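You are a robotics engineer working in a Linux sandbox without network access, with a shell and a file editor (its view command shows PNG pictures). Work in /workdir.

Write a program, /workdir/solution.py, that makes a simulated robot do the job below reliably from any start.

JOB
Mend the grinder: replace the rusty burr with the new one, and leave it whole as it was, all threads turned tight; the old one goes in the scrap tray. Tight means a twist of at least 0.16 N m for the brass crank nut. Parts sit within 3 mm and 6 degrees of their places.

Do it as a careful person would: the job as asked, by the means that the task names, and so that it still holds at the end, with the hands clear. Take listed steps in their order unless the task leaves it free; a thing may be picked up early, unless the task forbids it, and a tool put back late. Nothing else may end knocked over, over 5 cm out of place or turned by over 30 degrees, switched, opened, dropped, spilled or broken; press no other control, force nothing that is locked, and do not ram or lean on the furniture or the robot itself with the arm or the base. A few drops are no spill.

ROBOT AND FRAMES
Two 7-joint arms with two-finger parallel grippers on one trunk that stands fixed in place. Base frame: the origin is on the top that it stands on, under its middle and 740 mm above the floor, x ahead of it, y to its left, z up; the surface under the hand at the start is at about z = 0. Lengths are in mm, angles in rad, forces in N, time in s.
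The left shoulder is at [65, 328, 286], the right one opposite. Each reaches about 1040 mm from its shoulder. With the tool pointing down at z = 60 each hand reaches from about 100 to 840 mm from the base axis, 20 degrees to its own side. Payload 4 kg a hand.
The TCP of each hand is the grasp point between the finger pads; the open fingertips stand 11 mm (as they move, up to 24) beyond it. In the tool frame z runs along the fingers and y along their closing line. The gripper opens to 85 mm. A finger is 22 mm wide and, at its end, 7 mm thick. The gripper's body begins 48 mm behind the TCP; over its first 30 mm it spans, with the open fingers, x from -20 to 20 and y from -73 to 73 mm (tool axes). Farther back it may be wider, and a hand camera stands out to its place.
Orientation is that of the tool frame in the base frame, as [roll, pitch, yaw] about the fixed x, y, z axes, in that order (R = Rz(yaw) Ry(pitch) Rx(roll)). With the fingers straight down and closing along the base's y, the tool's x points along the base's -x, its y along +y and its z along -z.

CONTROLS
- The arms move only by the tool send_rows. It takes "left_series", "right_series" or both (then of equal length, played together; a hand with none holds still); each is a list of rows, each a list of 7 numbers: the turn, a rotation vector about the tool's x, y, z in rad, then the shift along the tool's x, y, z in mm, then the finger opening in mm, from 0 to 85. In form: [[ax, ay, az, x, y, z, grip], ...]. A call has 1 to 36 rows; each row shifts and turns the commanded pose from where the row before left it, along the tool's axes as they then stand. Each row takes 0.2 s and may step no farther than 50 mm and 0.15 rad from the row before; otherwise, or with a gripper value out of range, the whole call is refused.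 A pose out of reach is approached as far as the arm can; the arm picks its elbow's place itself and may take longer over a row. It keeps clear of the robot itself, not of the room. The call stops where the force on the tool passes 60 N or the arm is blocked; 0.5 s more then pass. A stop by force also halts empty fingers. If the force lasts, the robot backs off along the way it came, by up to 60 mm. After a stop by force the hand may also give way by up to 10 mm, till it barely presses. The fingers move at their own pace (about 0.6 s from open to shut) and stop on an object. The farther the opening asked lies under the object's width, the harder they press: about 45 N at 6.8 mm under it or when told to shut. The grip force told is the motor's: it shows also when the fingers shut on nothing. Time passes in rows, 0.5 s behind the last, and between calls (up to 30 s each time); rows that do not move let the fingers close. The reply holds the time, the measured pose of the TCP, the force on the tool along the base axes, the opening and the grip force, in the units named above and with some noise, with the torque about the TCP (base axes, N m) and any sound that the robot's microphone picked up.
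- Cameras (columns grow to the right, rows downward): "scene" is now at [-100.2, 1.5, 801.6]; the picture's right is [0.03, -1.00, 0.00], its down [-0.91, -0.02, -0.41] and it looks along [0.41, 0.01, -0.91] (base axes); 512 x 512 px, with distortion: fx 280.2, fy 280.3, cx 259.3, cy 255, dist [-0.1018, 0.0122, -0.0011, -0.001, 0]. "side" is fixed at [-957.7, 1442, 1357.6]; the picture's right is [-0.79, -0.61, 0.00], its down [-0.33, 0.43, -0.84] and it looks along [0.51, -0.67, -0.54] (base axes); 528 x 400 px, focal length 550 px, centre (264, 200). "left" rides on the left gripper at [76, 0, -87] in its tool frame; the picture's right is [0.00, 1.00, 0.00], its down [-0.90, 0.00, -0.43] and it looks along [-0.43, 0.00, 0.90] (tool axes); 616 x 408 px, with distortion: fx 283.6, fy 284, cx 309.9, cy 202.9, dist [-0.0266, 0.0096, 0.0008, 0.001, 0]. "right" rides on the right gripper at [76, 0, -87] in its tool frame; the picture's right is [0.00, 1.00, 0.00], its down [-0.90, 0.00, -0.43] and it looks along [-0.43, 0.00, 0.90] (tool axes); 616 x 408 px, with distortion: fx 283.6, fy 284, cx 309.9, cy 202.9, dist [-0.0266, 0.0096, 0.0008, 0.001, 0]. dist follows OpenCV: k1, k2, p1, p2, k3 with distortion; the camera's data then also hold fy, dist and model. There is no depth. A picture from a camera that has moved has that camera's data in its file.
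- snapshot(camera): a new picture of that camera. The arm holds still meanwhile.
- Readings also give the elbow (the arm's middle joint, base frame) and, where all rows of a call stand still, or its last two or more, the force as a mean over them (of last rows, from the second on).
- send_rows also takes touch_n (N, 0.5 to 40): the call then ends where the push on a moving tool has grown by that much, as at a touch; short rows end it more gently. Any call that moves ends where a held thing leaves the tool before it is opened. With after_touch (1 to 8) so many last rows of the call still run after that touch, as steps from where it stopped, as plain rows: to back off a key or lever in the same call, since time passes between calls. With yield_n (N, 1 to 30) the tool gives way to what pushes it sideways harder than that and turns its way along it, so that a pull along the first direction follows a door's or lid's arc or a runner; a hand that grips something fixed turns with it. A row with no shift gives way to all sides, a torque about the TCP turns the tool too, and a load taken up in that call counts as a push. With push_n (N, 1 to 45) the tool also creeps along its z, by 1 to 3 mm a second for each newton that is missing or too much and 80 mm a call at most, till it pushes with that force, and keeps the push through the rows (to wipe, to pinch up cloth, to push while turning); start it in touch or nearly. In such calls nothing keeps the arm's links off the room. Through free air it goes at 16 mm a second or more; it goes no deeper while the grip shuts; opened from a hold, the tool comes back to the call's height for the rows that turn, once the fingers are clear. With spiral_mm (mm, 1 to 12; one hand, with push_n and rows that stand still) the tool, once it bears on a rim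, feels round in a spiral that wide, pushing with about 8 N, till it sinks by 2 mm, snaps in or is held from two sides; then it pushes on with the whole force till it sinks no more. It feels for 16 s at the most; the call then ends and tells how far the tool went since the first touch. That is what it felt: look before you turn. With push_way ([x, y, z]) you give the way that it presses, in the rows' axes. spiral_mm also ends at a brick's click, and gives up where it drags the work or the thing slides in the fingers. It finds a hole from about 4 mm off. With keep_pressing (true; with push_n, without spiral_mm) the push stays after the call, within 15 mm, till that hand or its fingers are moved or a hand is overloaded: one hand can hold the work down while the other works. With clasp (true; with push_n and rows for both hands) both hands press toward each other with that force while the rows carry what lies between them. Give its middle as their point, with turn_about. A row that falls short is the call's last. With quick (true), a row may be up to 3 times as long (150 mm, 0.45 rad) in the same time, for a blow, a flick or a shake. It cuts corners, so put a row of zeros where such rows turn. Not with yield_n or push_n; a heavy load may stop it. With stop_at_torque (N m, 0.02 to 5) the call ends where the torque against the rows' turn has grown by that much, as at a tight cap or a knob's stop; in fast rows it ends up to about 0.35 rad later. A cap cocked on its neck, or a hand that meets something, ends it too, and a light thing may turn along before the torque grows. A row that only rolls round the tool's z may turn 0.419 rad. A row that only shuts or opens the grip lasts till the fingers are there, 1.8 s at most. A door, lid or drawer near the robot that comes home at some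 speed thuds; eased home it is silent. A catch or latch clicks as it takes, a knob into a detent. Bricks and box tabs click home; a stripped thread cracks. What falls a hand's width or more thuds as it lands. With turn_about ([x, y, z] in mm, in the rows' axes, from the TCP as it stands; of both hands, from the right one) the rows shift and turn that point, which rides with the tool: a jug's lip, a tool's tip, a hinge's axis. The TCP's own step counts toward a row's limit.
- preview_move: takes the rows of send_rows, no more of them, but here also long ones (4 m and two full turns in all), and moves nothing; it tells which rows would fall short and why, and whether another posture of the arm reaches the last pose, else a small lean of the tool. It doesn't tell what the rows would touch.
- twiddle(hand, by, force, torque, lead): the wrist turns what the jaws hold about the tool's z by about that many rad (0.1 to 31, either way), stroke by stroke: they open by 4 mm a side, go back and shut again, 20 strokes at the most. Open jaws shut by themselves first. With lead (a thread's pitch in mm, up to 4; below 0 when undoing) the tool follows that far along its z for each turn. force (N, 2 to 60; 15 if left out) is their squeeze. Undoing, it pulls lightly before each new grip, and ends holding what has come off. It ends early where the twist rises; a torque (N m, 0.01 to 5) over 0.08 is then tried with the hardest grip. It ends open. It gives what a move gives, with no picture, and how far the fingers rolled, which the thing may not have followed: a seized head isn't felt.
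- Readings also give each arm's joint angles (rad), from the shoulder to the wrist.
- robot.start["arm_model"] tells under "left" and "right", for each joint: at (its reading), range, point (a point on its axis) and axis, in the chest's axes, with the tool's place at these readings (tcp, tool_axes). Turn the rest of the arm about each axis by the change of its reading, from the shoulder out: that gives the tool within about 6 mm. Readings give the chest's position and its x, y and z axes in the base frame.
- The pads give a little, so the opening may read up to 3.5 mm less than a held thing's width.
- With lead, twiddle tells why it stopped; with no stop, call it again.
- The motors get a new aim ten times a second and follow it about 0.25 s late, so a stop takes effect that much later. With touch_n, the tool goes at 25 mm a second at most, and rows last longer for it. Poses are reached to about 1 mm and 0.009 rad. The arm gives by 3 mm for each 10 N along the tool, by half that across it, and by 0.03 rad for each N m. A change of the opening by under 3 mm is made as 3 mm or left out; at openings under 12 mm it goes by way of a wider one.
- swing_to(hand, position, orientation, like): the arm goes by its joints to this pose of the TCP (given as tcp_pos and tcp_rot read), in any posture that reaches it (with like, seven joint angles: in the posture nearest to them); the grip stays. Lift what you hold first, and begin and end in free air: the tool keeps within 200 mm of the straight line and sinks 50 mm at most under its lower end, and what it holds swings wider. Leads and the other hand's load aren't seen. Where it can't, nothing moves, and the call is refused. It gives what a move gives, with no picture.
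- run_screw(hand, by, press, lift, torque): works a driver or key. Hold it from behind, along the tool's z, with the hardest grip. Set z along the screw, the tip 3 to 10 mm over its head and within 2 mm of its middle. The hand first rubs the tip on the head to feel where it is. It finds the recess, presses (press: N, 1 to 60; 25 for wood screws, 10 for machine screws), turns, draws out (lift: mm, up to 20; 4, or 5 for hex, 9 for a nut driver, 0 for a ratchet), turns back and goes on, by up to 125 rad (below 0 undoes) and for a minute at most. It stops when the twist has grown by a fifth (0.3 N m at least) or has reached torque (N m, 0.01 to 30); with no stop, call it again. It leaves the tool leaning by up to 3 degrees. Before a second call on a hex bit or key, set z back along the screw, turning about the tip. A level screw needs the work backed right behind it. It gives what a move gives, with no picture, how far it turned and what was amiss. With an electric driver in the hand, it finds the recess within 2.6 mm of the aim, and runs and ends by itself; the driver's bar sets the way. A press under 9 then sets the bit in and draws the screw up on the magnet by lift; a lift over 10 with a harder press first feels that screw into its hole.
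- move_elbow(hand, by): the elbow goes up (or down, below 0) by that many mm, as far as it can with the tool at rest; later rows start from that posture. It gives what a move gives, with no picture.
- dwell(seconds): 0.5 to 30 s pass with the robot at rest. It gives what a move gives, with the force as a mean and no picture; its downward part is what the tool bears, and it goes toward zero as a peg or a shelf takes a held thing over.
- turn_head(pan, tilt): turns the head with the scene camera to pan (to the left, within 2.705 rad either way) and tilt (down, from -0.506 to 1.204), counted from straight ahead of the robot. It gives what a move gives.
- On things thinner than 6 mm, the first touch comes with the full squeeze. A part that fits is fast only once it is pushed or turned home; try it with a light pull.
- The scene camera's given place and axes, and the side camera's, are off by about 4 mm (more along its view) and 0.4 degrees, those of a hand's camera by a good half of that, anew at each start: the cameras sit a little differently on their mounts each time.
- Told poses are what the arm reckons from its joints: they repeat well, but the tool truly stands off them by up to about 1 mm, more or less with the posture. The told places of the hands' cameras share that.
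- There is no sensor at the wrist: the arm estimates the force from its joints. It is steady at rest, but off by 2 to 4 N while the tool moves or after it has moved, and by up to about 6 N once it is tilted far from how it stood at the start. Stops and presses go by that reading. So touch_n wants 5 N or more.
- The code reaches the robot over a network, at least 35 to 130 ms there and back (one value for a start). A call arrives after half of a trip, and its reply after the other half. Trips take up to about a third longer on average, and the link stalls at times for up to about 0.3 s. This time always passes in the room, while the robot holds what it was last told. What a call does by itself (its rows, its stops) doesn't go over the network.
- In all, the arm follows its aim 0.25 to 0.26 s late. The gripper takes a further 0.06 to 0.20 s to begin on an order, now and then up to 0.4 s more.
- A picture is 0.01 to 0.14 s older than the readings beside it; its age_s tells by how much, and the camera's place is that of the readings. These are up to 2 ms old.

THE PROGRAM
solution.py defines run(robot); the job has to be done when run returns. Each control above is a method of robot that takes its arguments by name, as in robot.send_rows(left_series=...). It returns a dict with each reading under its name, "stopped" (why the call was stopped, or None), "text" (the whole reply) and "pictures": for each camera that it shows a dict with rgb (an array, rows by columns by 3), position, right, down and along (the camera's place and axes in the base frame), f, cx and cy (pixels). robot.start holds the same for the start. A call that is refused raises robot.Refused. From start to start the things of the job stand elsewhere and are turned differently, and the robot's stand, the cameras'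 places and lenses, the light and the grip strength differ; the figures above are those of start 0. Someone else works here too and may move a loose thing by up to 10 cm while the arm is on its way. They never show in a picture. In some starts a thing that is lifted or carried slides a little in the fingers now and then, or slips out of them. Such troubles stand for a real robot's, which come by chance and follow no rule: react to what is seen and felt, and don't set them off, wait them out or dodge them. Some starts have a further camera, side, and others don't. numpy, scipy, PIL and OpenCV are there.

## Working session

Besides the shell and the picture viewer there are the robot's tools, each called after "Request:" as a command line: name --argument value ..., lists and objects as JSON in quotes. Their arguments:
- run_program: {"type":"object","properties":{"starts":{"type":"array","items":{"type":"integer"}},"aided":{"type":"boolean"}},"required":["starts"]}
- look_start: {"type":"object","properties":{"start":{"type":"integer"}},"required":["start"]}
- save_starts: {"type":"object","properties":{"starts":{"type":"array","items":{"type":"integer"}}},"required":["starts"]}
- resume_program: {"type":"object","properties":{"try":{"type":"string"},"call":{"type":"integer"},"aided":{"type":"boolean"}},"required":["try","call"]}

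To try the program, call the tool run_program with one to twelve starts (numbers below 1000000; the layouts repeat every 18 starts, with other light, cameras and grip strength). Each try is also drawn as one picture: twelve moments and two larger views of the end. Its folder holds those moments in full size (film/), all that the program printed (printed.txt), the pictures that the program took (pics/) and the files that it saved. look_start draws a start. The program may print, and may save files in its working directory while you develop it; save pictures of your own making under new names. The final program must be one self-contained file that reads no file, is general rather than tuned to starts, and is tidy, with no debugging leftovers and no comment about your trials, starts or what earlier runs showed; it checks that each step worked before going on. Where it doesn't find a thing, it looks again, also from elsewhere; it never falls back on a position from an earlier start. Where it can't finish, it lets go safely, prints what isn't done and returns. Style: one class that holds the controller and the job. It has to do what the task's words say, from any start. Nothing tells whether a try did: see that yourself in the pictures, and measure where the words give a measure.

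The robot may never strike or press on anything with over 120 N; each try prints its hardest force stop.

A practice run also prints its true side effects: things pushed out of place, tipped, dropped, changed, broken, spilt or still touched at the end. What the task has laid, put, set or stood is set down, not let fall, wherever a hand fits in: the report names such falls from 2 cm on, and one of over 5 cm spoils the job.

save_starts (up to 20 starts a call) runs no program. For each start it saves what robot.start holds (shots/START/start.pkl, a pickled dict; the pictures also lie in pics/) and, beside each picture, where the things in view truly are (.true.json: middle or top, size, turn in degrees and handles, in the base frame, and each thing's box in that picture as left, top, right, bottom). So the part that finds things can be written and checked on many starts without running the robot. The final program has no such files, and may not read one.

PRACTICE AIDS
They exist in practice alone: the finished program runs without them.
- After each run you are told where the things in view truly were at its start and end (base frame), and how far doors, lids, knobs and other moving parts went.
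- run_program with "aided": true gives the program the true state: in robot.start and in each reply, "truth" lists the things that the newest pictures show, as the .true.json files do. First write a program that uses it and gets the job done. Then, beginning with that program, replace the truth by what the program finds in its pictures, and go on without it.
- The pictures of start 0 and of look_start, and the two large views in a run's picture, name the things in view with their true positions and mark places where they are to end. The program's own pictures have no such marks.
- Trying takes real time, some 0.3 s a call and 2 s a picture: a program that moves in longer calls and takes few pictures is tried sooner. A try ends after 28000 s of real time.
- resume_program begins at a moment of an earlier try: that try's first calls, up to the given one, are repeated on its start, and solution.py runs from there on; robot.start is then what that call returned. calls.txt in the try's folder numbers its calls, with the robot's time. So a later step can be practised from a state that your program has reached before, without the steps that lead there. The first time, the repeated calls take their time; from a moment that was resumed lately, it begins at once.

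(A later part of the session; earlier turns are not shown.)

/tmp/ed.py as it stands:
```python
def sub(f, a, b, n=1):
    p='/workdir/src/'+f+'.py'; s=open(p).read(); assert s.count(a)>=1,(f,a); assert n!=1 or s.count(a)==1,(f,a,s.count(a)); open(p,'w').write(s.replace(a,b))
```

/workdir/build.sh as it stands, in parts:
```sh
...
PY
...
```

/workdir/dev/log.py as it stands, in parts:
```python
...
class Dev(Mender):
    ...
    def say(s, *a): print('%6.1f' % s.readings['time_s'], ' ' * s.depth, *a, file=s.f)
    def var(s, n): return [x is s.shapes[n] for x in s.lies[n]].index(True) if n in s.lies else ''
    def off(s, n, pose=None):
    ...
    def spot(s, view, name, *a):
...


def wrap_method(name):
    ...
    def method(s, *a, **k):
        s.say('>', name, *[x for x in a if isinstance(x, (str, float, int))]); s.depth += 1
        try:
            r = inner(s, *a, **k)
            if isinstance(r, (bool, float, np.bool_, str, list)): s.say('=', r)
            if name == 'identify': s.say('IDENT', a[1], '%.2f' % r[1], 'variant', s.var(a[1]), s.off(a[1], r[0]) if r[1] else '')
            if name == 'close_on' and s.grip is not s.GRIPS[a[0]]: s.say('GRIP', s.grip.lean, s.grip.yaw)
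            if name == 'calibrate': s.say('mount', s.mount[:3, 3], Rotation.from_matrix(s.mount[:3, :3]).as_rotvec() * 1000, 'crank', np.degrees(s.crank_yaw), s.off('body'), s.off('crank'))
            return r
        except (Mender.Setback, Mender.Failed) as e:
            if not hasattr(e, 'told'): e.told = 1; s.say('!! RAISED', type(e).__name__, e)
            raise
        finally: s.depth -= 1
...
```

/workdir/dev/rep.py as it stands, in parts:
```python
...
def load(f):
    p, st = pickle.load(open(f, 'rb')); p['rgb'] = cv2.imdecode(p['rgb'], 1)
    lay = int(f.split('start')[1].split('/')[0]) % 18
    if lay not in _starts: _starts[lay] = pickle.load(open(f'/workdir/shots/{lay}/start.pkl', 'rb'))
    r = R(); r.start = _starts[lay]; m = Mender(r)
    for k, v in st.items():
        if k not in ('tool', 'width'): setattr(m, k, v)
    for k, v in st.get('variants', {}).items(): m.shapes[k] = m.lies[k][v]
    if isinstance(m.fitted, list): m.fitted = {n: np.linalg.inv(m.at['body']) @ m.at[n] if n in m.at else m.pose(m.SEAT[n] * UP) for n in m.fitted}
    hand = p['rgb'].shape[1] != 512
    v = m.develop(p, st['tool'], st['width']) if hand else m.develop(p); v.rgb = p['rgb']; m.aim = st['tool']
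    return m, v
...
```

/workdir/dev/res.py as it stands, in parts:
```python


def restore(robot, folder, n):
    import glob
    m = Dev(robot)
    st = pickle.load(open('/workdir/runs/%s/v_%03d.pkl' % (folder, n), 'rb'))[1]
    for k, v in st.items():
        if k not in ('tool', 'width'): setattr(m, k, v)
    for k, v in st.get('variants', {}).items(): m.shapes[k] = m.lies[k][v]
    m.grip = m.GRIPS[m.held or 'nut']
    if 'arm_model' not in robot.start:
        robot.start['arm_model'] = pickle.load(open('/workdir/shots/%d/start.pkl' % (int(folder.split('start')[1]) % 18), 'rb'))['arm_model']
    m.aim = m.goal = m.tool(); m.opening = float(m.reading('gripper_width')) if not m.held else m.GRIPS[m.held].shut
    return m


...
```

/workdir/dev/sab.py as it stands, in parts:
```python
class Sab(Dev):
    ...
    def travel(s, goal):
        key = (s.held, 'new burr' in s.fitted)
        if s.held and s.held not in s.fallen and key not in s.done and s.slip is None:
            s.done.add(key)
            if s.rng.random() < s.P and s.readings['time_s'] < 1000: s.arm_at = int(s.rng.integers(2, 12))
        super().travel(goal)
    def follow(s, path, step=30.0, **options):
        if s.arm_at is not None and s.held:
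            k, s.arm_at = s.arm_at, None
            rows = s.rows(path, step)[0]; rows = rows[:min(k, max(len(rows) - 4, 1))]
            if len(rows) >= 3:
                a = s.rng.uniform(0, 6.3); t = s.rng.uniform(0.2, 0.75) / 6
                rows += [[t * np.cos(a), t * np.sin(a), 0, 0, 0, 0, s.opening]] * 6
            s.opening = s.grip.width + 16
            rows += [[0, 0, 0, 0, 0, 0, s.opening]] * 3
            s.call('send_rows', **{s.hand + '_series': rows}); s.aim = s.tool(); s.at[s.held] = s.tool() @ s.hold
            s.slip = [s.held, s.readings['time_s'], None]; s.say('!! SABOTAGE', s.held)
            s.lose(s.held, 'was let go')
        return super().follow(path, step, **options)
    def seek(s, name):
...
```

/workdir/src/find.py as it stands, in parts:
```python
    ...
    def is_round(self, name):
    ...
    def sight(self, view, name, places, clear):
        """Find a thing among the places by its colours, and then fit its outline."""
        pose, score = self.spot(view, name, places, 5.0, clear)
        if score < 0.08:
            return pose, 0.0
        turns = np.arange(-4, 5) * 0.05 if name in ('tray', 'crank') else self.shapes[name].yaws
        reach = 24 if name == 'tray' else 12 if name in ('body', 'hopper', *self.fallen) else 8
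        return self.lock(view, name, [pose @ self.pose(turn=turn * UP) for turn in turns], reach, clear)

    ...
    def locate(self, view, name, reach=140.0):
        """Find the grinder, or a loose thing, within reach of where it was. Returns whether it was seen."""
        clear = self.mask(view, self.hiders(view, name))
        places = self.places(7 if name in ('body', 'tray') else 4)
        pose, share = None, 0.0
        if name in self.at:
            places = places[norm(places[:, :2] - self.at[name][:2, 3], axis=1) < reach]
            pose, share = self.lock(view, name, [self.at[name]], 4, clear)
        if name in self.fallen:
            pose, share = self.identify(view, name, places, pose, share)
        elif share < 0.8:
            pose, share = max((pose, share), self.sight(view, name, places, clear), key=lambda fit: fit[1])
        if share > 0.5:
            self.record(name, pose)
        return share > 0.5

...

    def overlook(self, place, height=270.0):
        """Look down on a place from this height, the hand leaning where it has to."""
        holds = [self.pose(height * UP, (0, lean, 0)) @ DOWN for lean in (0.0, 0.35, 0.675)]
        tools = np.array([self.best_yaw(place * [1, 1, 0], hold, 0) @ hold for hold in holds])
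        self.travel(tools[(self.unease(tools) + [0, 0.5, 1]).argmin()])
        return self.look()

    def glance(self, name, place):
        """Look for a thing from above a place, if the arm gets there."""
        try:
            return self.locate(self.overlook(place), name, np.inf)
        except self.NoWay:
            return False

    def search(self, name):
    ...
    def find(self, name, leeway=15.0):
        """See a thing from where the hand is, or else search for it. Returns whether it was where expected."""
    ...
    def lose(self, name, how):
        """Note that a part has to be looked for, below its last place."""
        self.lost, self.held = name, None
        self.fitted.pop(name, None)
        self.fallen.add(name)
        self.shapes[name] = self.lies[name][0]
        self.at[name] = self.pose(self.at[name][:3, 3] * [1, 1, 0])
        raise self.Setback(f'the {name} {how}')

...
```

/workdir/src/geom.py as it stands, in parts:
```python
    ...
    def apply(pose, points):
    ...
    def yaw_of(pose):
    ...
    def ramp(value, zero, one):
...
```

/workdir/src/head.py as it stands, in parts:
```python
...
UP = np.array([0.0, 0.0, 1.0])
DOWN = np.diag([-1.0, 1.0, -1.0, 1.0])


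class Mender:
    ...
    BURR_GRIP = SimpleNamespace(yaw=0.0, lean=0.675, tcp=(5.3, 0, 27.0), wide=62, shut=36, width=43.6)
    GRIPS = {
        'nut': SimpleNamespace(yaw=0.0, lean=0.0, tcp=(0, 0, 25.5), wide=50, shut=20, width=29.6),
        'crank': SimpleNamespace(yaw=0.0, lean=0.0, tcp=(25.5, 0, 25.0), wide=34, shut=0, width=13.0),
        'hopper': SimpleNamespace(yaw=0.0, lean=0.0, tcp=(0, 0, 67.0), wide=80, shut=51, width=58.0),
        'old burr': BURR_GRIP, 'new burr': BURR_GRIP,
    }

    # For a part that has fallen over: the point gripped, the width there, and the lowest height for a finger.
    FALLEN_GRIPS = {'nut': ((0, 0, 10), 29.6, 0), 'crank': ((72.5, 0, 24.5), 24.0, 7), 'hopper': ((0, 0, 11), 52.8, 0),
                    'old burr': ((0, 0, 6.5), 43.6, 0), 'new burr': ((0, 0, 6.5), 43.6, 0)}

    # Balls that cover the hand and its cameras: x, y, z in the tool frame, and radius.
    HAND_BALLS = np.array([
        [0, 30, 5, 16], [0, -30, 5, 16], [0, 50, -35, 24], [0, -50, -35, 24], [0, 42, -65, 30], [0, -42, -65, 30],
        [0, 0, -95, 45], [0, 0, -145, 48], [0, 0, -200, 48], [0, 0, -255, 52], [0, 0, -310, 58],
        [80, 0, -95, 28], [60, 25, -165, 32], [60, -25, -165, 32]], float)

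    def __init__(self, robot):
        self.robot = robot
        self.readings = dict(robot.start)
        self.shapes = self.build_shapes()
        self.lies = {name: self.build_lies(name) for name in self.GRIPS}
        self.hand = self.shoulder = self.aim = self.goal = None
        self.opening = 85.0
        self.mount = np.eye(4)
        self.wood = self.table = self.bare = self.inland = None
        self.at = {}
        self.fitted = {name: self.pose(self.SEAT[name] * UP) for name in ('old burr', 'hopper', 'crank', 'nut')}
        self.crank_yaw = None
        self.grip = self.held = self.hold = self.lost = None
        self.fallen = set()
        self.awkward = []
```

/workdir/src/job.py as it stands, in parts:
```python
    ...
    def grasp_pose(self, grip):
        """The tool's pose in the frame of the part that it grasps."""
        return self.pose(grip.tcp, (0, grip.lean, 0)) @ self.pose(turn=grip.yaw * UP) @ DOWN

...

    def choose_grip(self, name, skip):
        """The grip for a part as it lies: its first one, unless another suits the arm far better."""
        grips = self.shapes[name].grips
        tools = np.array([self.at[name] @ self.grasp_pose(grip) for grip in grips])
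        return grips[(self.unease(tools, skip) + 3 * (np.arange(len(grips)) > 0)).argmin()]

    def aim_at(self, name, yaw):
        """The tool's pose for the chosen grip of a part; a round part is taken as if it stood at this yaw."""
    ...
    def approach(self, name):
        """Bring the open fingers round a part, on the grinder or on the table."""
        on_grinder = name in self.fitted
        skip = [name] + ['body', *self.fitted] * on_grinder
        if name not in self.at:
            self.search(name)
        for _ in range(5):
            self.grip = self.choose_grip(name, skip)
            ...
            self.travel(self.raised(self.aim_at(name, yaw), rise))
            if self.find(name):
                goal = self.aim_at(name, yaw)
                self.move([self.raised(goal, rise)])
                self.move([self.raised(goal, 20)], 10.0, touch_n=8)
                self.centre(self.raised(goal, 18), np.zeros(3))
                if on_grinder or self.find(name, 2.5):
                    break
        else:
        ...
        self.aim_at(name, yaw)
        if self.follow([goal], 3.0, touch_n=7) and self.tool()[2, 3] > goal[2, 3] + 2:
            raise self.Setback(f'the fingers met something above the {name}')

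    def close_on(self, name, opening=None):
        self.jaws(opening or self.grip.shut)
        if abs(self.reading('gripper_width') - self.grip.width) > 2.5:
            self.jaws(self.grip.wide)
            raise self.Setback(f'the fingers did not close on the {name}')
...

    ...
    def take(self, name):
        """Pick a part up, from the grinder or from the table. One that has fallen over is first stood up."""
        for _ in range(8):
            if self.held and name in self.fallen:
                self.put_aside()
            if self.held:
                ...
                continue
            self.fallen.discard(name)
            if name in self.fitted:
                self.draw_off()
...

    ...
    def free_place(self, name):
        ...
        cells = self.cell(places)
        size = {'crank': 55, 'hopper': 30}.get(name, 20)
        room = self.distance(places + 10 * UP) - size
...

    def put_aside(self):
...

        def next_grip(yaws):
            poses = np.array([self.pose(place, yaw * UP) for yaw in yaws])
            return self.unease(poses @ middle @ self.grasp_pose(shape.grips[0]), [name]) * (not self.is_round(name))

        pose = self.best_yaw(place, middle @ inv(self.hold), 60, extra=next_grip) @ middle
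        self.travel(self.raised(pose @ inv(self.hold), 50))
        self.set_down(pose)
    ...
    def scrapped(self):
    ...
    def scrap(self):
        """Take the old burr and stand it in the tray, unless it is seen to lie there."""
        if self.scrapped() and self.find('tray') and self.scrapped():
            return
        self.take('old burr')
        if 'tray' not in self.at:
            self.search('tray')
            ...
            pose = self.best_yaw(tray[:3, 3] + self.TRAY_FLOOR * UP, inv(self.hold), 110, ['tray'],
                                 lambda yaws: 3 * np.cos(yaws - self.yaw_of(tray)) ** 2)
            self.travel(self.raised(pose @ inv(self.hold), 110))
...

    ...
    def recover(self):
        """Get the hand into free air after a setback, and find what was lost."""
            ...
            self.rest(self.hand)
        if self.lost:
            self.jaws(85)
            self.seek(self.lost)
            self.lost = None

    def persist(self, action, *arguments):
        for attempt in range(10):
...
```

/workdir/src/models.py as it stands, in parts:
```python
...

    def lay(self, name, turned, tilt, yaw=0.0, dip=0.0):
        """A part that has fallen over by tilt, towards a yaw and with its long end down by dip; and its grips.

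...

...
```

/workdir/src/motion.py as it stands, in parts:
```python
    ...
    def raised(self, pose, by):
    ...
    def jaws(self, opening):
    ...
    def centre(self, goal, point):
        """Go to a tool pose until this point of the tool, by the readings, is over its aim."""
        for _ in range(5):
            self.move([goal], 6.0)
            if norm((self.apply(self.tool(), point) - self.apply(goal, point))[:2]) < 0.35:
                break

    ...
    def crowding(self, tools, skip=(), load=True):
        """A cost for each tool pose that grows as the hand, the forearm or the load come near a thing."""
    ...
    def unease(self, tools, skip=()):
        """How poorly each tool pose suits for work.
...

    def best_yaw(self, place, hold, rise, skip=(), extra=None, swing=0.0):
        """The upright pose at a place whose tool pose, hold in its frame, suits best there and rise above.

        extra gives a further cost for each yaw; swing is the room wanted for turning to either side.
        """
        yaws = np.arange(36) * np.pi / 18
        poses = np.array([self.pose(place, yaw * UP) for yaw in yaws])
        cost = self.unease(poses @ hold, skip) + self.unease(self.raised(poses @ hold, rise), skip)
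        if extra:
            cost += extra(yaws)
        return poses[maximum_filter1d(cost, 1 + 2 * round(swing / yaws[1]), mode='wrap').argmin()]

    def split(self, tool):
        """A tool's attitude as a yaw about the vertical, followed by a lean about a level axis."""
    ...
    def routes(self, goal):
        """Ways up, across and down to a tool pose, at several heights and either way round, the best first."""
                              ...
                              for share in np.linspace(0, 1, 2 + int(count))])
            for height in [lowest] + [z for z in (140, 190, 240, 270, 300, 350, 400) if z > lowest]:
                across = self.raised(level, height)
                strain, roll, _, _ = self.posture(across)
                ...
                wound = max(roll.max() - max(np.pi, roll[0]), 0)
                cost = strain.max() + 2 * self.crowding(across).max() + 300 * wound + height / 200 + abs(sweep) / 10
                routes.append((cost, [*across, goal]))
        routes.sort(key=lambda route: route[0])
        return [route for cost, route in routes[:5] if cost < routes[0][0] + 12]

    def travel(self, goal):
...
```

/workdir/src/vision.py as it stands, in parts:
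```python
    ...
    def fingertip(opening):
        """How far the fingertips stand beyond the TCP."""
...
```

```bash
cd /workdir; rm -rf src_bak3; cp -r src src_bak3; python3 - <<'E'
import sys; sys.path.insert(0,'/tmp')
from ed import sub
import re
# ---- head
sub('head', """    # For a part that has fallen over: the point gripped, the width there, and the lowest height for a finger.
    FALLEN_GRIPS = {'nut': ((0, 0, 10), 29.6, 0), 'crank': ((72.5, 0, 24.5), 24.0, 7), 'hopper': ((0, 0, 11), 52.8, 0),
                    'old burr': ((0, 0, 6.5), 43.6, 0), 'new burr': ((0, 0, 6.5), 43.6, 0)}
""", """    # Further points to grip, with the width there: upright, fallen and across the axis, fallen and along the axis.
    BURR_CONTACTS = [((0, 0, 6.5), 43.6), ((0, 0, 6.5), 43.6), ((0, 0, 11), 22.0)]
    CONTACTS = {
        'nut': [((0, 0, 10), 29.6), ((0, 0, 10), 29.6), ((0, 0, 7.5), 15.0)],
        'crank': [((72.5, 0, 24.5), 24.0), ((72.5, 0, 24.5), 24.0), ((72.5, 0, 20), 39.5)],
        'hopper': [((0, 0, 58), 58.0), ((0, 0, 11), 52.8), ((0, 0, 33), 65.7)],
        'old burr': BURR_CONTACTS, 'new burr': BURR_CONTACTS,
    }
""")
sub('head', """        self.grip = self.held = self.hold = self.lost = None
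        self.fallen = set()
""", """        self.grip = self.held = self.hold = self.fallen = None
""")
# ---- models
s=open('/workdir/src/models.py').read()
i=s.index("    def lay(self")
s=s[:i]+'''    def pinch(self, contact, width, yaw, lean, then, room=np.inf):
        """A grip whose fingertips reach past a point, as far as the table and the room ahead let them.

        then is the way that the part is to lie when it is set down again.
        """
        sin, cos = np.sin(lean), np.cos(lean)
        tip = np.array([min(-10 * sin, room - 1.7 - 11 * cos), 0, max(-10 * cos, 1.7 + 11 * abs(sin) - contact[2])])
        tcp = self.apply(self.pose(contact, yaw * UP), tip + self.fingertip(width) * np.array([sin, 0, cos]))
        return SimpleNamespace(yaw=yaw, lean=lean, tcp=tcp, wide=min(width + 22, 85), shut=width - 8, width=width, then=then)

    def carrying_grips(self, shape, across, along):
        """Grips from all sides, upright or leaning, that only carry a part to a better place."""
        sides = [across] if len(shape.yaws) == 1 else [across, along] * 2
        return [self.pinch(self.apply(shape.lie, contact), width, quarter * np.pi / 2, lean, shape)
                for quarter, (contact, width) in enumerate(sides) for lean in (0.0, 0.35, 0.7)]

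    def lay(self, name, turned, tilt, yaw=0.0, dip=0.0):
        """A part that has fallen over by tilt, towards a yaw and with its long end down by dip.

        Its first grip leans so that, after a quarter turn about the closing line, it sets the part down as turned.
        """
        part, (_, (contact, width), along) = self.shapes[name], self.CONTACTS[name]
        lie = self.pose(turn=(-np.sign(yaw) * dip, 0, 0)) @ self.pose(turn=(0, -tilt, 0)) @ self.pose(turn=yaw * UP)
        lie = lie @ self.pose(-part.probes[0][1].mean(0))
        lie = self.raised(lie, -self.apply(lie, np.vstack(part.solids))[:, 2].min())
        shape = self.shape([self.apply(lie, solid) for solid in part.solids],
                           [self.apply(lie, line) for line in part.lines],
                           [(material, self.apply(lie, points)) for material, points in part.probes],
                           part.halo and (self.apply(lie, part.halo[0]), part.halo[1]), 48 if tilt < 2 else 1)
        shape.lie = lie
        room = self.apply(turned.lie, contact)[2] - (7 if name == 'crank' else 0)
        shape.grips = [self.pinch(self.apply(lie, contact), width, 0.0, -0.6, turned, room),
                       *self.carrying_grips(shape, (contact, width), along)]
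        return shape

    def build_lies(self, name):
        """The ways that a part can lie on a level surface, upright first; each has its grips, the usual one first."""
        upright, contact = self.shapes[name], self.CONTACTS[name][0]
        upright.grips = [self.GRIPS[name], *self.carrying_grips(upright, contact, contact)]
        if name == 'crank':
            return [upright] + [self.lay(name, upright, tilt, yaw, dip)
                                for yaw in (np.pi / 2, -np.pi / 2) for tilt, dip in ((np.pi / 2, 0.0), (1.31, 0.052))]
        on_side = self.lay(name, upright, 1.535 if name == 'hopper' else np.pi / 2)
        return [upright, on_side, self.lay(name, on_side, np.pi)]

'''
open('/workdir/src/models.py','w').write(s)
# ---- motion
sub('motion', """    def best_yaw(self, place, hold, rise, skip=(), extra=None, swing=0.0):
        \"\"\"The upright pose at a place whose tool pose, hold in its frame, suits best there and rise above.

        extra gives a further cost for each yaw; swing is the room wanted for turning to either side.
        \"\"\"
        yaws = np.arange(36) * np.pi / 18
        poses = np.array([self.pose(place, yaw * UP) for yaw in yaws])
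        cost = self.unease(poses @ hold, skip) + self.unease(self.raised(poses @ hold, rise), skip)
        if extra:
            cost += extra(yaws)
        return poses[maximum_filter1d(cost, 1 + 2 * round(swing / yaws[1]), mode='wrap').argmin()]
""", """    def yaw_costs(self, place, yaws, hold, rise, skip=()):
        \"\"\"For upright poses at a place: how poorly the tool, at hold in their frame, suits there and rise above.\"\"\"
        tools = np.array([self.pose(place, yaw * UP) for yaw in yaws]) @ hold
        return self.unease(tools, skip) + self.unease(self.raised(tools, rise), skip)

    def best_yaw(self, place, hold, rise, skip=(), extra=0.0, swing=0.0):
        \"\"\"The upright pose at a place that suits best, with an extra cost for each yaw and room to swing either way.\"\"\"
        cost = self.yaw_costs(place, YAWS, hold, rise, skip) + extra
        return self.pose(place, YAWS[maximum_filter1d(cost, 1 + 2 * round(swing / YAWS[1]), mode='wrap').argmin()] * UP)
""")
sub('head', """DOWN = np.diag([-1.0, 1.0, -1.0, 1.0])
""", """DOWN = np.diag([-1.0, 1.0, -1.0, 1.0])
YAWS = np.arange(36) * np.pi / 18
""")
sub('motion', """            for height in [lowest] + [z for z in (140, 190, 240, 270, 300, 350, 400) if z > lowest]:
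""", """            for height in [lowest] + [z for z in (140, 190, 240, 270, 300, 350, 400) if z > min(lowest, goal[2, 3])]:
""")
sub('motion', """                cost = strain.max() + 2 * self.crowding(across).max() + 300 * wound + height / 200 + abs(sweep) / 10
                routes.append((cost, [*across, goal]))
        routes.sort(key=lambda route: route[0])
        return [route for cost, route in routes[:5] if cost < routes[0][0] + 12]
""", """                cost = strain.max() + 2 * self.crowding(across).max() + 300 * wound + height / 200 + abs(sweep) / 10
                routes.append((cost + 3 * (height < lowest), [*across, goal]))
        routes.sort(key=lambda route: route[0])
        return [route for cost, route in routes[:6] if cost < routes[0][0] + 12]
""")
# ---- find
sub('find', "'hopper', *self.fallen)", "'hopper', self.fallen)")
sub('find', "        if name in self.fallen:\n", "        if name == self.fallen:\n")
sub('find', "        self.fallen.discard(name)\n", "        self.fallen = None\n")
sub('find', """    def overlook(self, place, height=270.0):
        \"\"\"Look down on a place from this height, the hand leaning where it has to.\"\"\"
        holds = [self.pose(height * UP, (0, lean, 0)) @ DOWN for lean in (0.0, 0.35, 0.675)]
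        tools = np.array([self.best_yaw(place * [1, 1, 0], hold, 0) @ hold for hold in holds])
""", """    def overlook(self, place, height=270.0, anew=False):
        \"\"\"Look down on a place from this height, the hand leaning where it has to; anew means from another side.\"\"\"
        holds = [self.pose(height * UP, (0, lean, 0)) @ DOWN for lean in (0.0, 0.35, 0.675)]
        extra = 8 * anew * self.ramp(np.cos(YAWS - self.split(self.aim)[0]), 0, 1)
        tools = np.array([self.best_yaw(place * [1, 1, 0], hold, 0, extra=extra) @ hold for hold in holds])
""")
sub('find', """        \"\"\"Look for a thing from above a place, if the arm gets there.\"\"\"
        try:
            return self.locate(self.overlook(place), name, np.inf)
        except self.NoWay:
            return False
""", """        \"\"\"Look for a thing from above a place, if the arm gets there. A fallen part has to show twice at one spot.\"\"\"
        for again in range(4):
            try:
                view = self.overlook(place, anew=again > 0)
            except self.NoWay:
                return again > 0
            if not self.locate(view, name, np.inf):
                return False
            if name != self.fallen or again and norm(self.at[name][:2, 3] - place[:2]) < 25:
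                return True
            place = self.at[name][:3, 3]
        return False
""")
sub('find', """        self.lost, self.held = name, None
        self.fitted.pop(name, None)
        self.fallen.add(name)
""", """        self.fallen, self.held = name, None
        self.fitted.pop(name, None)
""")
# ---- job
sub('job', """self.pose(grip.tcp, (0, grip.lean, 0)) @ self.pose(turn=grip.yaw * UP) @ DOWN""", """self.pose(grip.tcp, grip.yaw * UP) @ self.pose(turn=(0, grip.lean, 0)) @ DOWN""")
sub('job', """    def choose_grip(self, name, skip):
        \"\"\"The grip for a part as it lies: its first one, unless another suits the arm far better.\"\"\"
        grips = self.shapes[name].grips
        tools = np.array([self.at[name] @ self.grasp_pose(grip) for grip in grips])
        return grips[(self.unease(tools, skip) + 3 * (np.arange(len(grips)) > 0)).argmin()]
""", """    def choose_grip(self, name, unsure):
        \"\"\"The grip for a loose part: the usual one, unless its lie is unsure or another suits the arm far better.\"\"\"
        grips, pose = self.shapes[name].grips, self.at[name]
        yaws = YAWS if self.is_round(name) else [self.yaw_of(pose)]
        costs = [self.yaw_costs(pose[:3, 3], yaws, self.grasp_pose(grip), 70, [name]).min() + 3 * abs(grip.lean)
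                 for grip in grips]
        costs[0] += np.inf if unsure else -10
        return grips[np.argmin(costs)]
""")
sub('job', """        \"\"\"Bring the open fingers round a part, on the grinder or on the table.\"\"\"
""", """        \"\"\"Bring the open fingers round a part. A fallen one that looks different each time is taken by feel.\"\"\"
""")
sub('job', """        for _ in range(5):
            self.grip = self.choose_grip(name, skip)
""", """        for attempt in range(5):
            unsure = name == self.fallen and attempt == 3
            self.grip = self.GRIPS[name] if on_grinder else self.choose_grip(name, unsure)
""")
sub('job', """            if self.find(name):
                goal = self.aim_at(name, yaw)
""", """            if unsure or self.find(name):
                goal = self.aim_at(name, yaw)
""")
sub('job', """                if on_grinder or self.find(name, 2.5):
""", """                if on_grinder or unsure or self.find(name, 2.5):
""")
sub('job', """ > goal[2, 3] + 2:
""", """ > goal[2, 3] + self.leeway(2):
""")
sub('job', """ - self.grip.width) > 2.5:
""", """ - self.grip.width) > self.leeway(2.5):
""")
sub('job', """    def close_on(self, name, opening=None):
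""", """    def leeway(self, usual):
        \"\"\"How far a measure may be off; more so with a grip that only carries a fallen part.\"\"\"
        return usual + 4 * (self.fallen is not None and self.grip is not self.shapes[self.fallen].grips[0])

    def close_on(self, name, opening=None):
""")
sub('job', """            if self.held and name in self.fallen:
""", """            if self.held and self.grip is not self.GRIPS[name]:
""")
sub('job', """            self.fallen.discard(name)
""", """            self.fallen = None
""")
sub('job', """One that has fallen over is first stood up.""", """One that lies badly is first stood up elsewhere.""")
sub('job', """        def next_grip(yaws):
            poses = np.array([self.pose(place, yaw * UP) for yaw in yaws])
            return self.unease(poses @ middle @ self.grasp_pose(shape.grips[0]), [name]) * (not self.is_round(name))

        pose = self.best_yaw(place, middle @ inv(self.hold), 60, extra=next_grip) @ middle
""", """        next_grip = self.yaw_costs(place, YAWS, middle @ self.grasp_pose(shape.grips[0]), 70, [name])
        pose = self.best_yaw(place, middle @ inv(self.hold), 60, extra=next_grip / 2 * (not self.is_round(name))) @ middle
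""")
sub('job', """lambda yaws: 3 * np.cos(yaws - self.yaw_of(tray)) ** 2)""", """3 * np.cos(YAWS - self.yaw_of(tray)) ** 2)""")
sub('job', """        if self.lost:
            self.jaws(85)
            self.seek(self.lost)
            self.lost = None
""", """        if self.fallen and not self.held:
            self.jaws(85)
            self.seek(self.fallen)
""")
sub('job', """        self.lost = None
        self.recover()
""", """        self.fallen = None
        self.recover()
""")
sub('job', """ and self.find('tray') and self.scrapped():
            return
""", """ and self.find('tray') and self.scrapped():
            self.fallen = None
            return
""")
E
grep -n "fallen\|lost" src/*.py dev/log.py dev/sab.py dev/rep.py dev/evl.py dev/res.py| grep -v '"""' | cut -c1-140
```

```text
src/find.py:98:        reach = 24 if name == 'tray' else 12 if name in ('body', 'hopper', self.fallen) else 8
src/find.py:130:        if name == self.fallen:
src/find.py:159:        self.fallen = None
src/find.py:179:            if name != self.fallen or again and norm(self.at[name][:2, 3] - place[:2]) < 25:
src/find.py:216:        self.fallen, self.held = name, None
src/head.py:53:    # Further points to grip, with the width there: upright, fallen and across the axis, fallen and along the axis.
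src/head.py:80:        self.grip = self.held = self.hold = self.fallen = None
src/job.py:37:            unsure = name == self.fallen and attempt == 3
src/job.py:60:        return usual + 4 * (self.fallen is not None and self.grip is not self.shapes[self.fallen].grips[0])
src/job.py:104:            self.fallen = None
src/job.py:169:            self.fallen = None
src/job.py:361:        if self.fallen and not self.held:
src/job.py:363:            self.seek(self.fallen)
src/job.py:379:        self.fallen = None
dev/log.py:37:            state = dict(variants={n: s.var(n) for n in s.lies}, fallen=set(s.fallen), at=dict(s.at), held=s.held, hold=s.hold
dev/sab.py:10:        if s.held and s.held not in s.fallen and key not in s.done and s.slip is None:
dev/sab.py:35:            if name not in s.fallen or name == 'old burr' and how and s.scrapped():
dev/evl.py:17:    if n in m.fallen or NAMES[n] not in m.truth: return None
```

```bash
cd /workdir; python3 - <<'E'
import sys; sys.path.insert(0,'/tmp')
from ed import sub
sub('job', "size = {'crank': 55, 'hopper': 30}.get(name, 20)", "size = {'nut': 20, 'hopper': 30}.get(name, 55)")
def rep(f,a,b):
    s=open(f).read(); assert a in s,(f,a); open(f,'w').write(s.replace(a,b))
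rep('dev/log.py','fallen=set(s.fallen)','fallen=s.fallen')
rep('dev/sab.py','s.held not in s.fallen','s.grip is s.GRIPS[s.held]')
rep('dev/sab.py','name not in s.fallen or','name != s.fallen or')
rep('dev/sab.py','t = s.rng.uniform(0.2, 0.75) / 6','t = s.rng.uniform(0.0, 0.3) / 2')
rep('dev/sab.py','s.opening]] * 6','s.opening]] * 2')
rep('dev/sab.py','s.rng.integers(2, 12)','s.rng.integers(4, 14)')
rep('dev/evl.py','n in m.fallen','n == m.fallen')
rep('dev/rep.py',"    hand = p['rgb']","    if isinstance(m.fallen, set): m.fallen = next(iter(m.fallen), None)\n    hand = p['rgb']")
rep('dev/res.py',"    m.grip =","    if isinstance(m.fallen, set): m.fallen = next(iter(m.fallen), None)\n    m.grip =")
rep('dev/log.py',"s.say('GRIP', s.grip.lean, s.grip.yaw)","s.say('GRIP', s.grip.lean, round(s.grip.yaw, 2), s.grip.width)")
E
sed -i 's/skip=.wood_tone/skip='"'"'leeway wood_tone/' build.sh; ./build.sh dev dev/sab.py; cat > /tmp/a.py <<'E'
exec(open('/workdir/dev/rep.py').read())
import re
for st,n,t in ((58,'new burr',570),(56,'old burr',480),(59,'hopper',310),(69,'crank',220),(57,'nut',170),(68,'old burr',420)):
    L=open('/workdir/runs/038_start%d/log.txt'%st).read().split('\n')
    k=[int(l.split()[-1]) for l in L if ' PIC ' in l and t<float(l.split()[0])][0]
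    m,v=load('/workdir/runs/038_start%d/v_%03d.pkl'%(st,k)); ok=m.locate(v,n,np.inf)
    g=m.choose_grip(n,False); pose=m.at[n]; yaws = YAWS if m.is_round(n) else [m.yaw_of(pose)]
    print(st,n,ok,var(m,n),off(m,n),'chosen',g.lean,round(g.yaw,2),g.width,np.array([m.yaw_costs(pose[:3,3],yaws,m.grasp_pose(x),70,[n]).min() for x in m.shapes[n].grips]))
E
python3 /tmp/a.py
```

```text
58 new burr True 0 [ 0.2 -1.2  0.3] chosen 0.0 0.0 43.6 [17.   1.7 10.6 19.2]
56 old burr True 0 [ 0.7 -0.4  0.1] chosen 0.0 0.0 43.6 [41.3 12.3 25.3 41.7]
59 hopper True 1 [ 1.1 -1.5 -0.6] chosen 0.35 0.0 52.8 [430.6   6.1   0.7  55.1  20.8  23.4  38.1  10.9 174.7 530.8  20.9  28.9  66.6]
69 crank True 1 [-0.8 -1.8 -0. ] chosen 0.35 4.71 39.5 [287.5  36.5   2.6  10.9  38.6 218.2 545.7  39.8 152.9 354.8  33.3   2.4  15.1]
57 nut False 0 [-327.7 -264.8   -7.5] chosen 0.7 0.0 29.6 [42.9 43.  33.  23.1]
68 old burr True 2 [-1.8 -2.7 -3.8] chosen -0.6 0.0 43.6 [11.3 18.2 12.4 12.6]
```

```bash
cd /workdir && ls && wc -l src/*.py && cat build.sh
```

```text
build.sh
dev
pics
runs
shots
solution.py
src
src_bak1
src_bak2
src_bak3
start0
  293 src/find.py
   38 src/geom.py
   82 src/head.py
  402 src/job.py
  120 src/models.py
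  225 src/motion.py
    4 src/tail.py
  237 src/vision.py
 1401 total
#!/bin/bash
cd /workdir
cat src/head.py src/geom.py src/models.py src/vision.py src/motion.py src/find.py src/job.py > solution.py
if [ "$1" = dev ]; then
python3 - >> solution.py <<'PY'
import re
s=open('/workdir/src/find.py').read()+open('/workdir/src/job.py').read()
skip='leeway wood_tone scrapped look is_round colour_fit sight over aim_at choose_grip places cell map_table seat record hiders lock grasp_pose clear_height upright run persist lose roll regrip free_place fit_hold'.split()
print('\n\nDEV_METHODS =',[n for n in re.findall(r'\n    def (\w+)\(self',s) if n not in skip]+['travel'])
PY
cat dev/log.py >> solution.py; [ -n "$2" ] && cat "$2" >> solution.py
else cat src/tail.py >> solution.py; fi
python3 -c "import solution"
```

```bash
cd /workdir && cat src/head.py src/geom.py src/models.py
```

```text
"""Replace the rusty burr of a spice grinder with the new one, and put the grinder together again.

Lengths are in mm and angles in rad. A pose is a 4 x 4 matrix in the base frame; the origin of a
thing lies on its axis, at its foot.
"""
from types import SimpleNamespace

import cv2
import numpy as np
from numpy.linalg import inv, norm
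from scipy.ndimage import maximum_filter1d
from scipy.optimize import least_squares
from scipy.spatial import ConvexHull
from scipy.spatial.transform import Rotation


UP = np.array([0.0, 0.0, 1.0])
DOWN = np.diag([-1.0, 1.0, -1.0, 1.0])
YAWS = np.arange(36) * np.pi / 18


class Mender:
    """The controller and the job."""

    class Setback(Exception):
        """A step went wrong, but may be tried again."""

    class NoWay(Setback):
        """The arm cannot get to a pose, and has not moved."""

    class Failed(Exception):
        """The job cannot go on."""

    UPPER_ARM, FOREARM, HAND = 420.8, 314.3, 309.6
    REST = [0.15, 0.0, 0.0, 1.2, 0.0, 1.94, 1.57]
    TRAY_FLOOR, PLATE, SHAFT_TOP = 4.0, 72.0, 172.0
    PITCH, TURNS, TIGHT = 1.25, 6.0, 0.16
    CLEAR = 270.0

    # The height of each part's foot on the grinder, and the height where it first has to fit.
    SEAT = {'old burr': 75.0, 'new burr': 75.0, 'hopper': 72.0, 'crank': 145.0, 'nut': 158.0}
    ENTRY = {'new burr': 172.0, 'hopper': 88.0, 'crank': 172.0, 'nut': 172.0}

    # The hand leans to take a burr, as the shaft would meet its palm.
    BURR_GRIP = SimpleNamespace(yaw=0.0, lean=0.675, tcp=(5.3, 0, 27.0), wide=62, shut=36, width=43.6)
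    GRIPS = {
        'nut': SimpleNamespace(yaw=0.0, lean=0.0, tcp=(0, 0, 25.5), wide=50, shut=20, width=29.6),
        'crank': SimpleNamespace(yaw=0.0, lean=0.0, tcp=(25.5, 0, 25.0), wide=34, shut=0, width=13.0),
        'hopper': SimpleNamespace(yaw=0.0, lean=0.0, tcp=(0, 0, 67.0), wide=80, shut=51, width=58.0),
        'old burr': BURR_GRIP, 'new burr': BURR_GRIP,
    }

    # Further points to grip, with the width there: upright, fallen and across the axis, fallen and along the axis.
    BURR_CONTACTS = [((0, 0, 6.5), 43.6), ((0, 0, 6.5), 43.6), ((0, 0, 11), 22.0)]
    CONTACTS = {
        'nut': [((0, 0, 10), 29.6), ((0, 0, 10), 29.6), ((0, 0, 7.5), 15.0)],
        'crank': [((72.5, 0, 24.5), 24.0), ((72.5, 0, 24.5), 24.0), ((72.5, 0, 20), 39.5)],
        'hopper': [((0, 0, 58), 58.0), ((0, 0, 11), 52.8), ((0, 0, 33), 65.7)],
        'old burr': BURR_CONTACTS, 'new burr': BURR_CONTACTS,
    }

    # Balls that cover the hand and its cameras: x, y, z in the tool frame, and radius.
    HAND_BALLS = np.array([
        [0, 30, 5, 16], [0, -30, 5, 16], [0, 50, -35, 24], [0, -50, -35, 24], [0, 42, -65, 30], [0, -42, -65, 30],
        [0, 0, -95, 45], [0, 0, -145, 48], [0, 0, -200, 48], [0, 0, -255, 52], [0, 0, -310, 58],
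        [80, 0, -95, 28], [60, 25, -165, 32], [60, -25, -165, 32]], float)

    def __init__(self, robot):
        self.robot = robot
        self.readings = dict(robot.start)
        self.shapes = self.build_shapes()
        self.lies = {name: self.build_lies(name) for name in self.GRIPS}
        self.hand = self.shoulder = self.aim = self.goal = None
        self.opening = 85.0
        self.mount = np.eye(4)
        self.wood = self.table = self.bare = self.inland = None
        self.at = {}
        self.fitted = {name: self.pose(self.SEAT[name] * UP) for name in ('old burr', 'hopper', 'crank', 'nut')}
        self.crank_yaw = None
        self.grip = self.held = self.hold = self.fallen = None
        self.awkward = []

    # ------------------------------------------------------------------ geometry

    @staticmethod
    def pose(place=(0, 0, 0), turn=(0, 0, 0)):
        matrix = np.eye(4)
        matrix[:3, :3] = Rotation.from_rotvec(turn).as_matrix()
        matrix[:3, 3] = place
        return matrix

    @staticmethod
    def apply(pose, points):
        return np.asarray(points, float) @ pose[:3, :3].T + pose[:3, 3]

    @staticmethod
    def unit(vectors):
        return vectors / (norm(vectors, axis=-1, keepdims=True) + 1e-9)

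    @staticmethod
    def yaw_of(pose):
        return np.arctan2(pose[1, 0], pose[0, 0])

    @staticmethod
    def wrap(angle):
        return (angle + np.pi) % (2 * np.pi) - np.pi

    @staticmethod
    def ring(radius, z, x=0.0, y=0.0, count=48):
        angle = np.arange(count) * 2 * np.pi / count
        return np.column_stack([x + radius * np.cos(angle), y + radius * np.sin(angle), np.full(count, z)])

    @staticmethod
    def grid(*axes):
        return np.stack(np.meshgrid(*axes, indexing='ij'), -1).reshape(-1, len(axes)).astype(float)

    @staticmethod
    def ramp(value, zero, one):
        return np.clip((value - zero) / (one - zero), 0, 1)

    # ------------------------------------------------------------------ the things

    @staticmethod
    def shape(solids, lines=(), probes=(), halo=None, turns=1, period=2 * np.pi, bulk=None):
        """A thing, as the cameras see it and as the hand has to keep clear of it.

        solids are convex and give its outline; lines are closed edges on its faces, anticlockwise from outside.
        probes are points of a material; halo is the middle and radius of a circle clear of the first material.
        turns is the number of yaws worth telling apart within period; bulk is the room that it takes.
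        """
        bulk = bulk or solids
        return SimpleNamespace(solids=solids, lines=lines, probes=probes, halo=halo, bulk=bulk, lie=np.eye(4),
                               faces=[np.unique(ConvexHull(solid).equations.round(3), axis=0) for solid in bulk],
                               yaws=np.arange(turns) * period / turns)

    def build_shapes(self):
        ring, grid, shape = self.ring, self.grid, self.shape

        def lathe(*profile, x=0.0):
            return np.vstack([ring(radius, z, x) for radius, z in profile])

        def rounded(half_x, half_y, radius, z):
            corner = ring(radius, z, count=24)
            return corner + np.sign(corner.round(6)) * [half_x - radius, half_y - radius, 0]

        def on_page(along, up):
            points = grid(along, up)
            return np.column_stack([points[:, 0], 150 * points[:, 1] - 96, 265 * points[:, 1]])

        burr = [lathe((21.5, 0), (22, 0.6), (22, 12.5), (11, 22))], [ring(5.5, 21.5), ring(5.5, 0)[::-1]]
        return {
            'body': shape(
                [grid([-60, 60], [-60, 60], [66, 70.7])],
                [ring(3.35, 74.4, x, y, 16) for x, y in grid([-48, 48], [-48, 48])],
                [('dark', ring(54, 72, count=16)), ('dark', ring(42, 72, count=12))], (50 * UP, 135), 30, np.pi / 2,
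                [np.vstack([grid([-68, 68], [-68, 68], [0, 14]), grid([-60, 60], [-60, 60], [self.PLATE])]),
                 lathe((5, self.PLATE), (5, self.SHAFT_TOP))]),
            'nut': shape(
                [lathe((14.6, 5.1), (15.1, 5.7), (15.1, 14.4), (14.6, 15)), lathe((8.3, 0), (8.3, 5.1))],
                [ring(4.55, 14.8), ring(4.3, 0)[::-1], ring(8.3, 0)[::-1]],
                [('brass', ring(8, 10, count=10))], (10 * UP, 24)),
            'crank': shape(
                [lathe((11.5, 0.5), (11.5, 12.7)), grid([8, 78], [-6.5, 6.5], [0.5, 6.8]),
                 lathe((7, 10), (12, 17), (12, 32), (10.5, 36.5), (7, 39.3), (3, 40), x=72.5)],
                [ring(4.6, 12.7), ring(4.6, 0.5)[::-1]],
                [('dark', ring(7, 8, count=8)), ('brass', ring(6, 28, 72, count=8)),
                 ('dark', grid(np.arange(14, 40, 5), [-3, 3], [4])), ('no dark', ring(23, 6, count=12)[2:11])],
                turns=48),
            'hopper': shape(
                [lathe((27.3, 0.3), (27.3, 3)), lathe((26.4, 3), (26.4, 22), (19, 36)),
                 lathe((19, 40), (29, 54.5), (29.1, 66))],
                [ring(25.9, 66), ring(24.5, 0.3)[::-1]],
                [('copper', np.vstack([ring(16, z, count=8) for z in (15, 33, 52)])),
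                 ('no wood', ring(24, 4, count=12)), ('no wood', ring(27, 62, count=12))], (33 * UP, 54)),
            'new burr': shape(*burr, [('steel', ring(14, 13, count=12))], (11 * UP, 34)),
            'old burr': shape(*burr, [('rust', ring(14, 13, count=12))], (11 * UP, 34)),
            'tray': shape(
                [np.vstack([rounded(62, 47, 10, 0), rounded(65, 50, 12, 20)])], [],
                [('red', ring(44, 12, count=24)), ('red', grid(np.linspace(-57, 57, 9), np.linspace(-42, 42, 7), [16])),
                 ('no red', np.vstack([grid([-75, 75], np.linspace(-45, 45, 7), [13]),
                                       grid(np.linspace(-60, 60, 9), [-60, 60], [13])]))],
                turns=12, period=np.pi,
                bulk=[wall * [side, side, 1] for side in (1, -1)
                      for wall in (grid([60, 65], [-50, 50], [0, 22]), grid([-65, 65], [45, 50], [0, 22]))]),
            'leaflet': shape(
                [np.vstack([grid([-210, 210], [-96, 96], [0]), grid([-210, 210], [54], [265])])], [],
                [('no wood', ring(60, 30, count=8)),
                 ('paper', on_page(np.linspace(-195, 195, 9), np.linspace(0.06, 0.94, 6))),
                 ('no paper', np.vstack([on_page([-235, 235], np.linspace(0.1, 0.9, 5)),
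                                         on_page(np.linspace(-190, 190, 7), [-0.07, 1.08])])),
                 ('no wood', grid(np.linspace(-200, 200, 5), np.linspace(-85, 85, 4), [0])),
                 ('no paper', grid(np.linspace(-200, 200, 9), [-118], [0]))], turns=36),
            'idle hand': shape([grid([-95, 95], [-80, 80], [-330, 15])]),
        }

    def pinch(self, contact, width, yaw, lean, then, room=np.inf):
        """A grip whose fingertips reach past a point, as far as the table and the room ahead let them.

        then is the way that the part is to lie when it is set down again.
        """
        sin, cos = np.sin(lean), np.cos(lean)
        tip = np.array([min(-10 * sin, room - 1.7 - 11 * cos), 0, max(-10 * cos, 1.7 + 11 * abs(sin) - contact[2])])
        tcp = self.apply(self.pose(contact, yaw * UP), tip + self.fingertip(width) * np.array([sin, 0, cos]))
        return SimpleNamespace(yaw=yaw, lean=lean, tcp=tcp, wide=min(width + 22, 85), shut=width - 8, width=width, then=then)

    def carrying_grips(self, shape, across, along):
        """Grips from all sides, upright or leaning, that only carry a part to a better place."""
        sides = [across] if len(shape.yaws) == 1 else [across, along] * 2
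        return [self.pinch(self.apply(shape.lie, contact), width, quarter * np.pi / 2, lean, shape)
                for quarter, (contact, width) in enumerate(sides) for lean in (0.0, 0.35, 0.7)]

    def lay(self, name, turned, tilt, yaw=0.0, dip=0.0):
        """A part that has fallen over by tilt, towards a yaw and with its long end down by dip.

        Its first grip leans so that, after a quarter turn about the closing line, it sets the part down as turned.
        """
        part, (_, (contact, width), along) = self.shapes[name], self.CONTACTS[name]
        lie = self.pose(turn=(-np.sign(yaw) * dip, 0, 0)) @ self.pose(turn=(0, -tilt, 0)) @ self.pose(turn=yaw * UP)
        lie = lie @ self.pose(-part.probes[0][1].mean(0))
        lie = self.raised(lie, -self.apply(lie, np.vstack(part.solids))[:, 2].min())
        shape = self.shape([self.apply(lie, solid) for solid in part.solids],
                           [self.apply(lie, line) for line in part.lines],
                           [(material, self.apply(lie, points)) for material, points in part.probes],
                           part.halo and (self.apply(lie, part.halo[0]), part.halo[1]), 48 if tilt < 2 else 1)
        shape.lie = lie
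        room = self.apply(turned.lie, contact)[2] - (7 if name == 'crank' else 0)
        shape.grips = [self.pinch(self.apply(lie, contact), width, 0.0, -0.6, turned, room),
                       *self.carrying_grips(shape, (contact, width), along)]
        return shape

    def build_lies(self, name):
        """The ways that a part can lie on a level surface, upright first; each has its grips, the usual one first."""
        upright, contact = self.shapes[name], self.CONTACTS[name][0]
        upright.grips = [self.GRIPS[name], *self.carrying_grips(upright, contact, contact)]
        if name == 'crank':
            return [upright] + [self.lay(name, upright, tilt, yaw, dip)
                                for yaw in (np.pi / 2, -np.pi / 2) for tilt, dip in ((np.pi / 2, 0.0), (1.31, 0.052))]
        on_side = self.lay(name, upright, 1.535 if name == 'hopper' else np.pi / 2)
        return [upright, on_side, self.lay(name, on_side, np.pi)]
```

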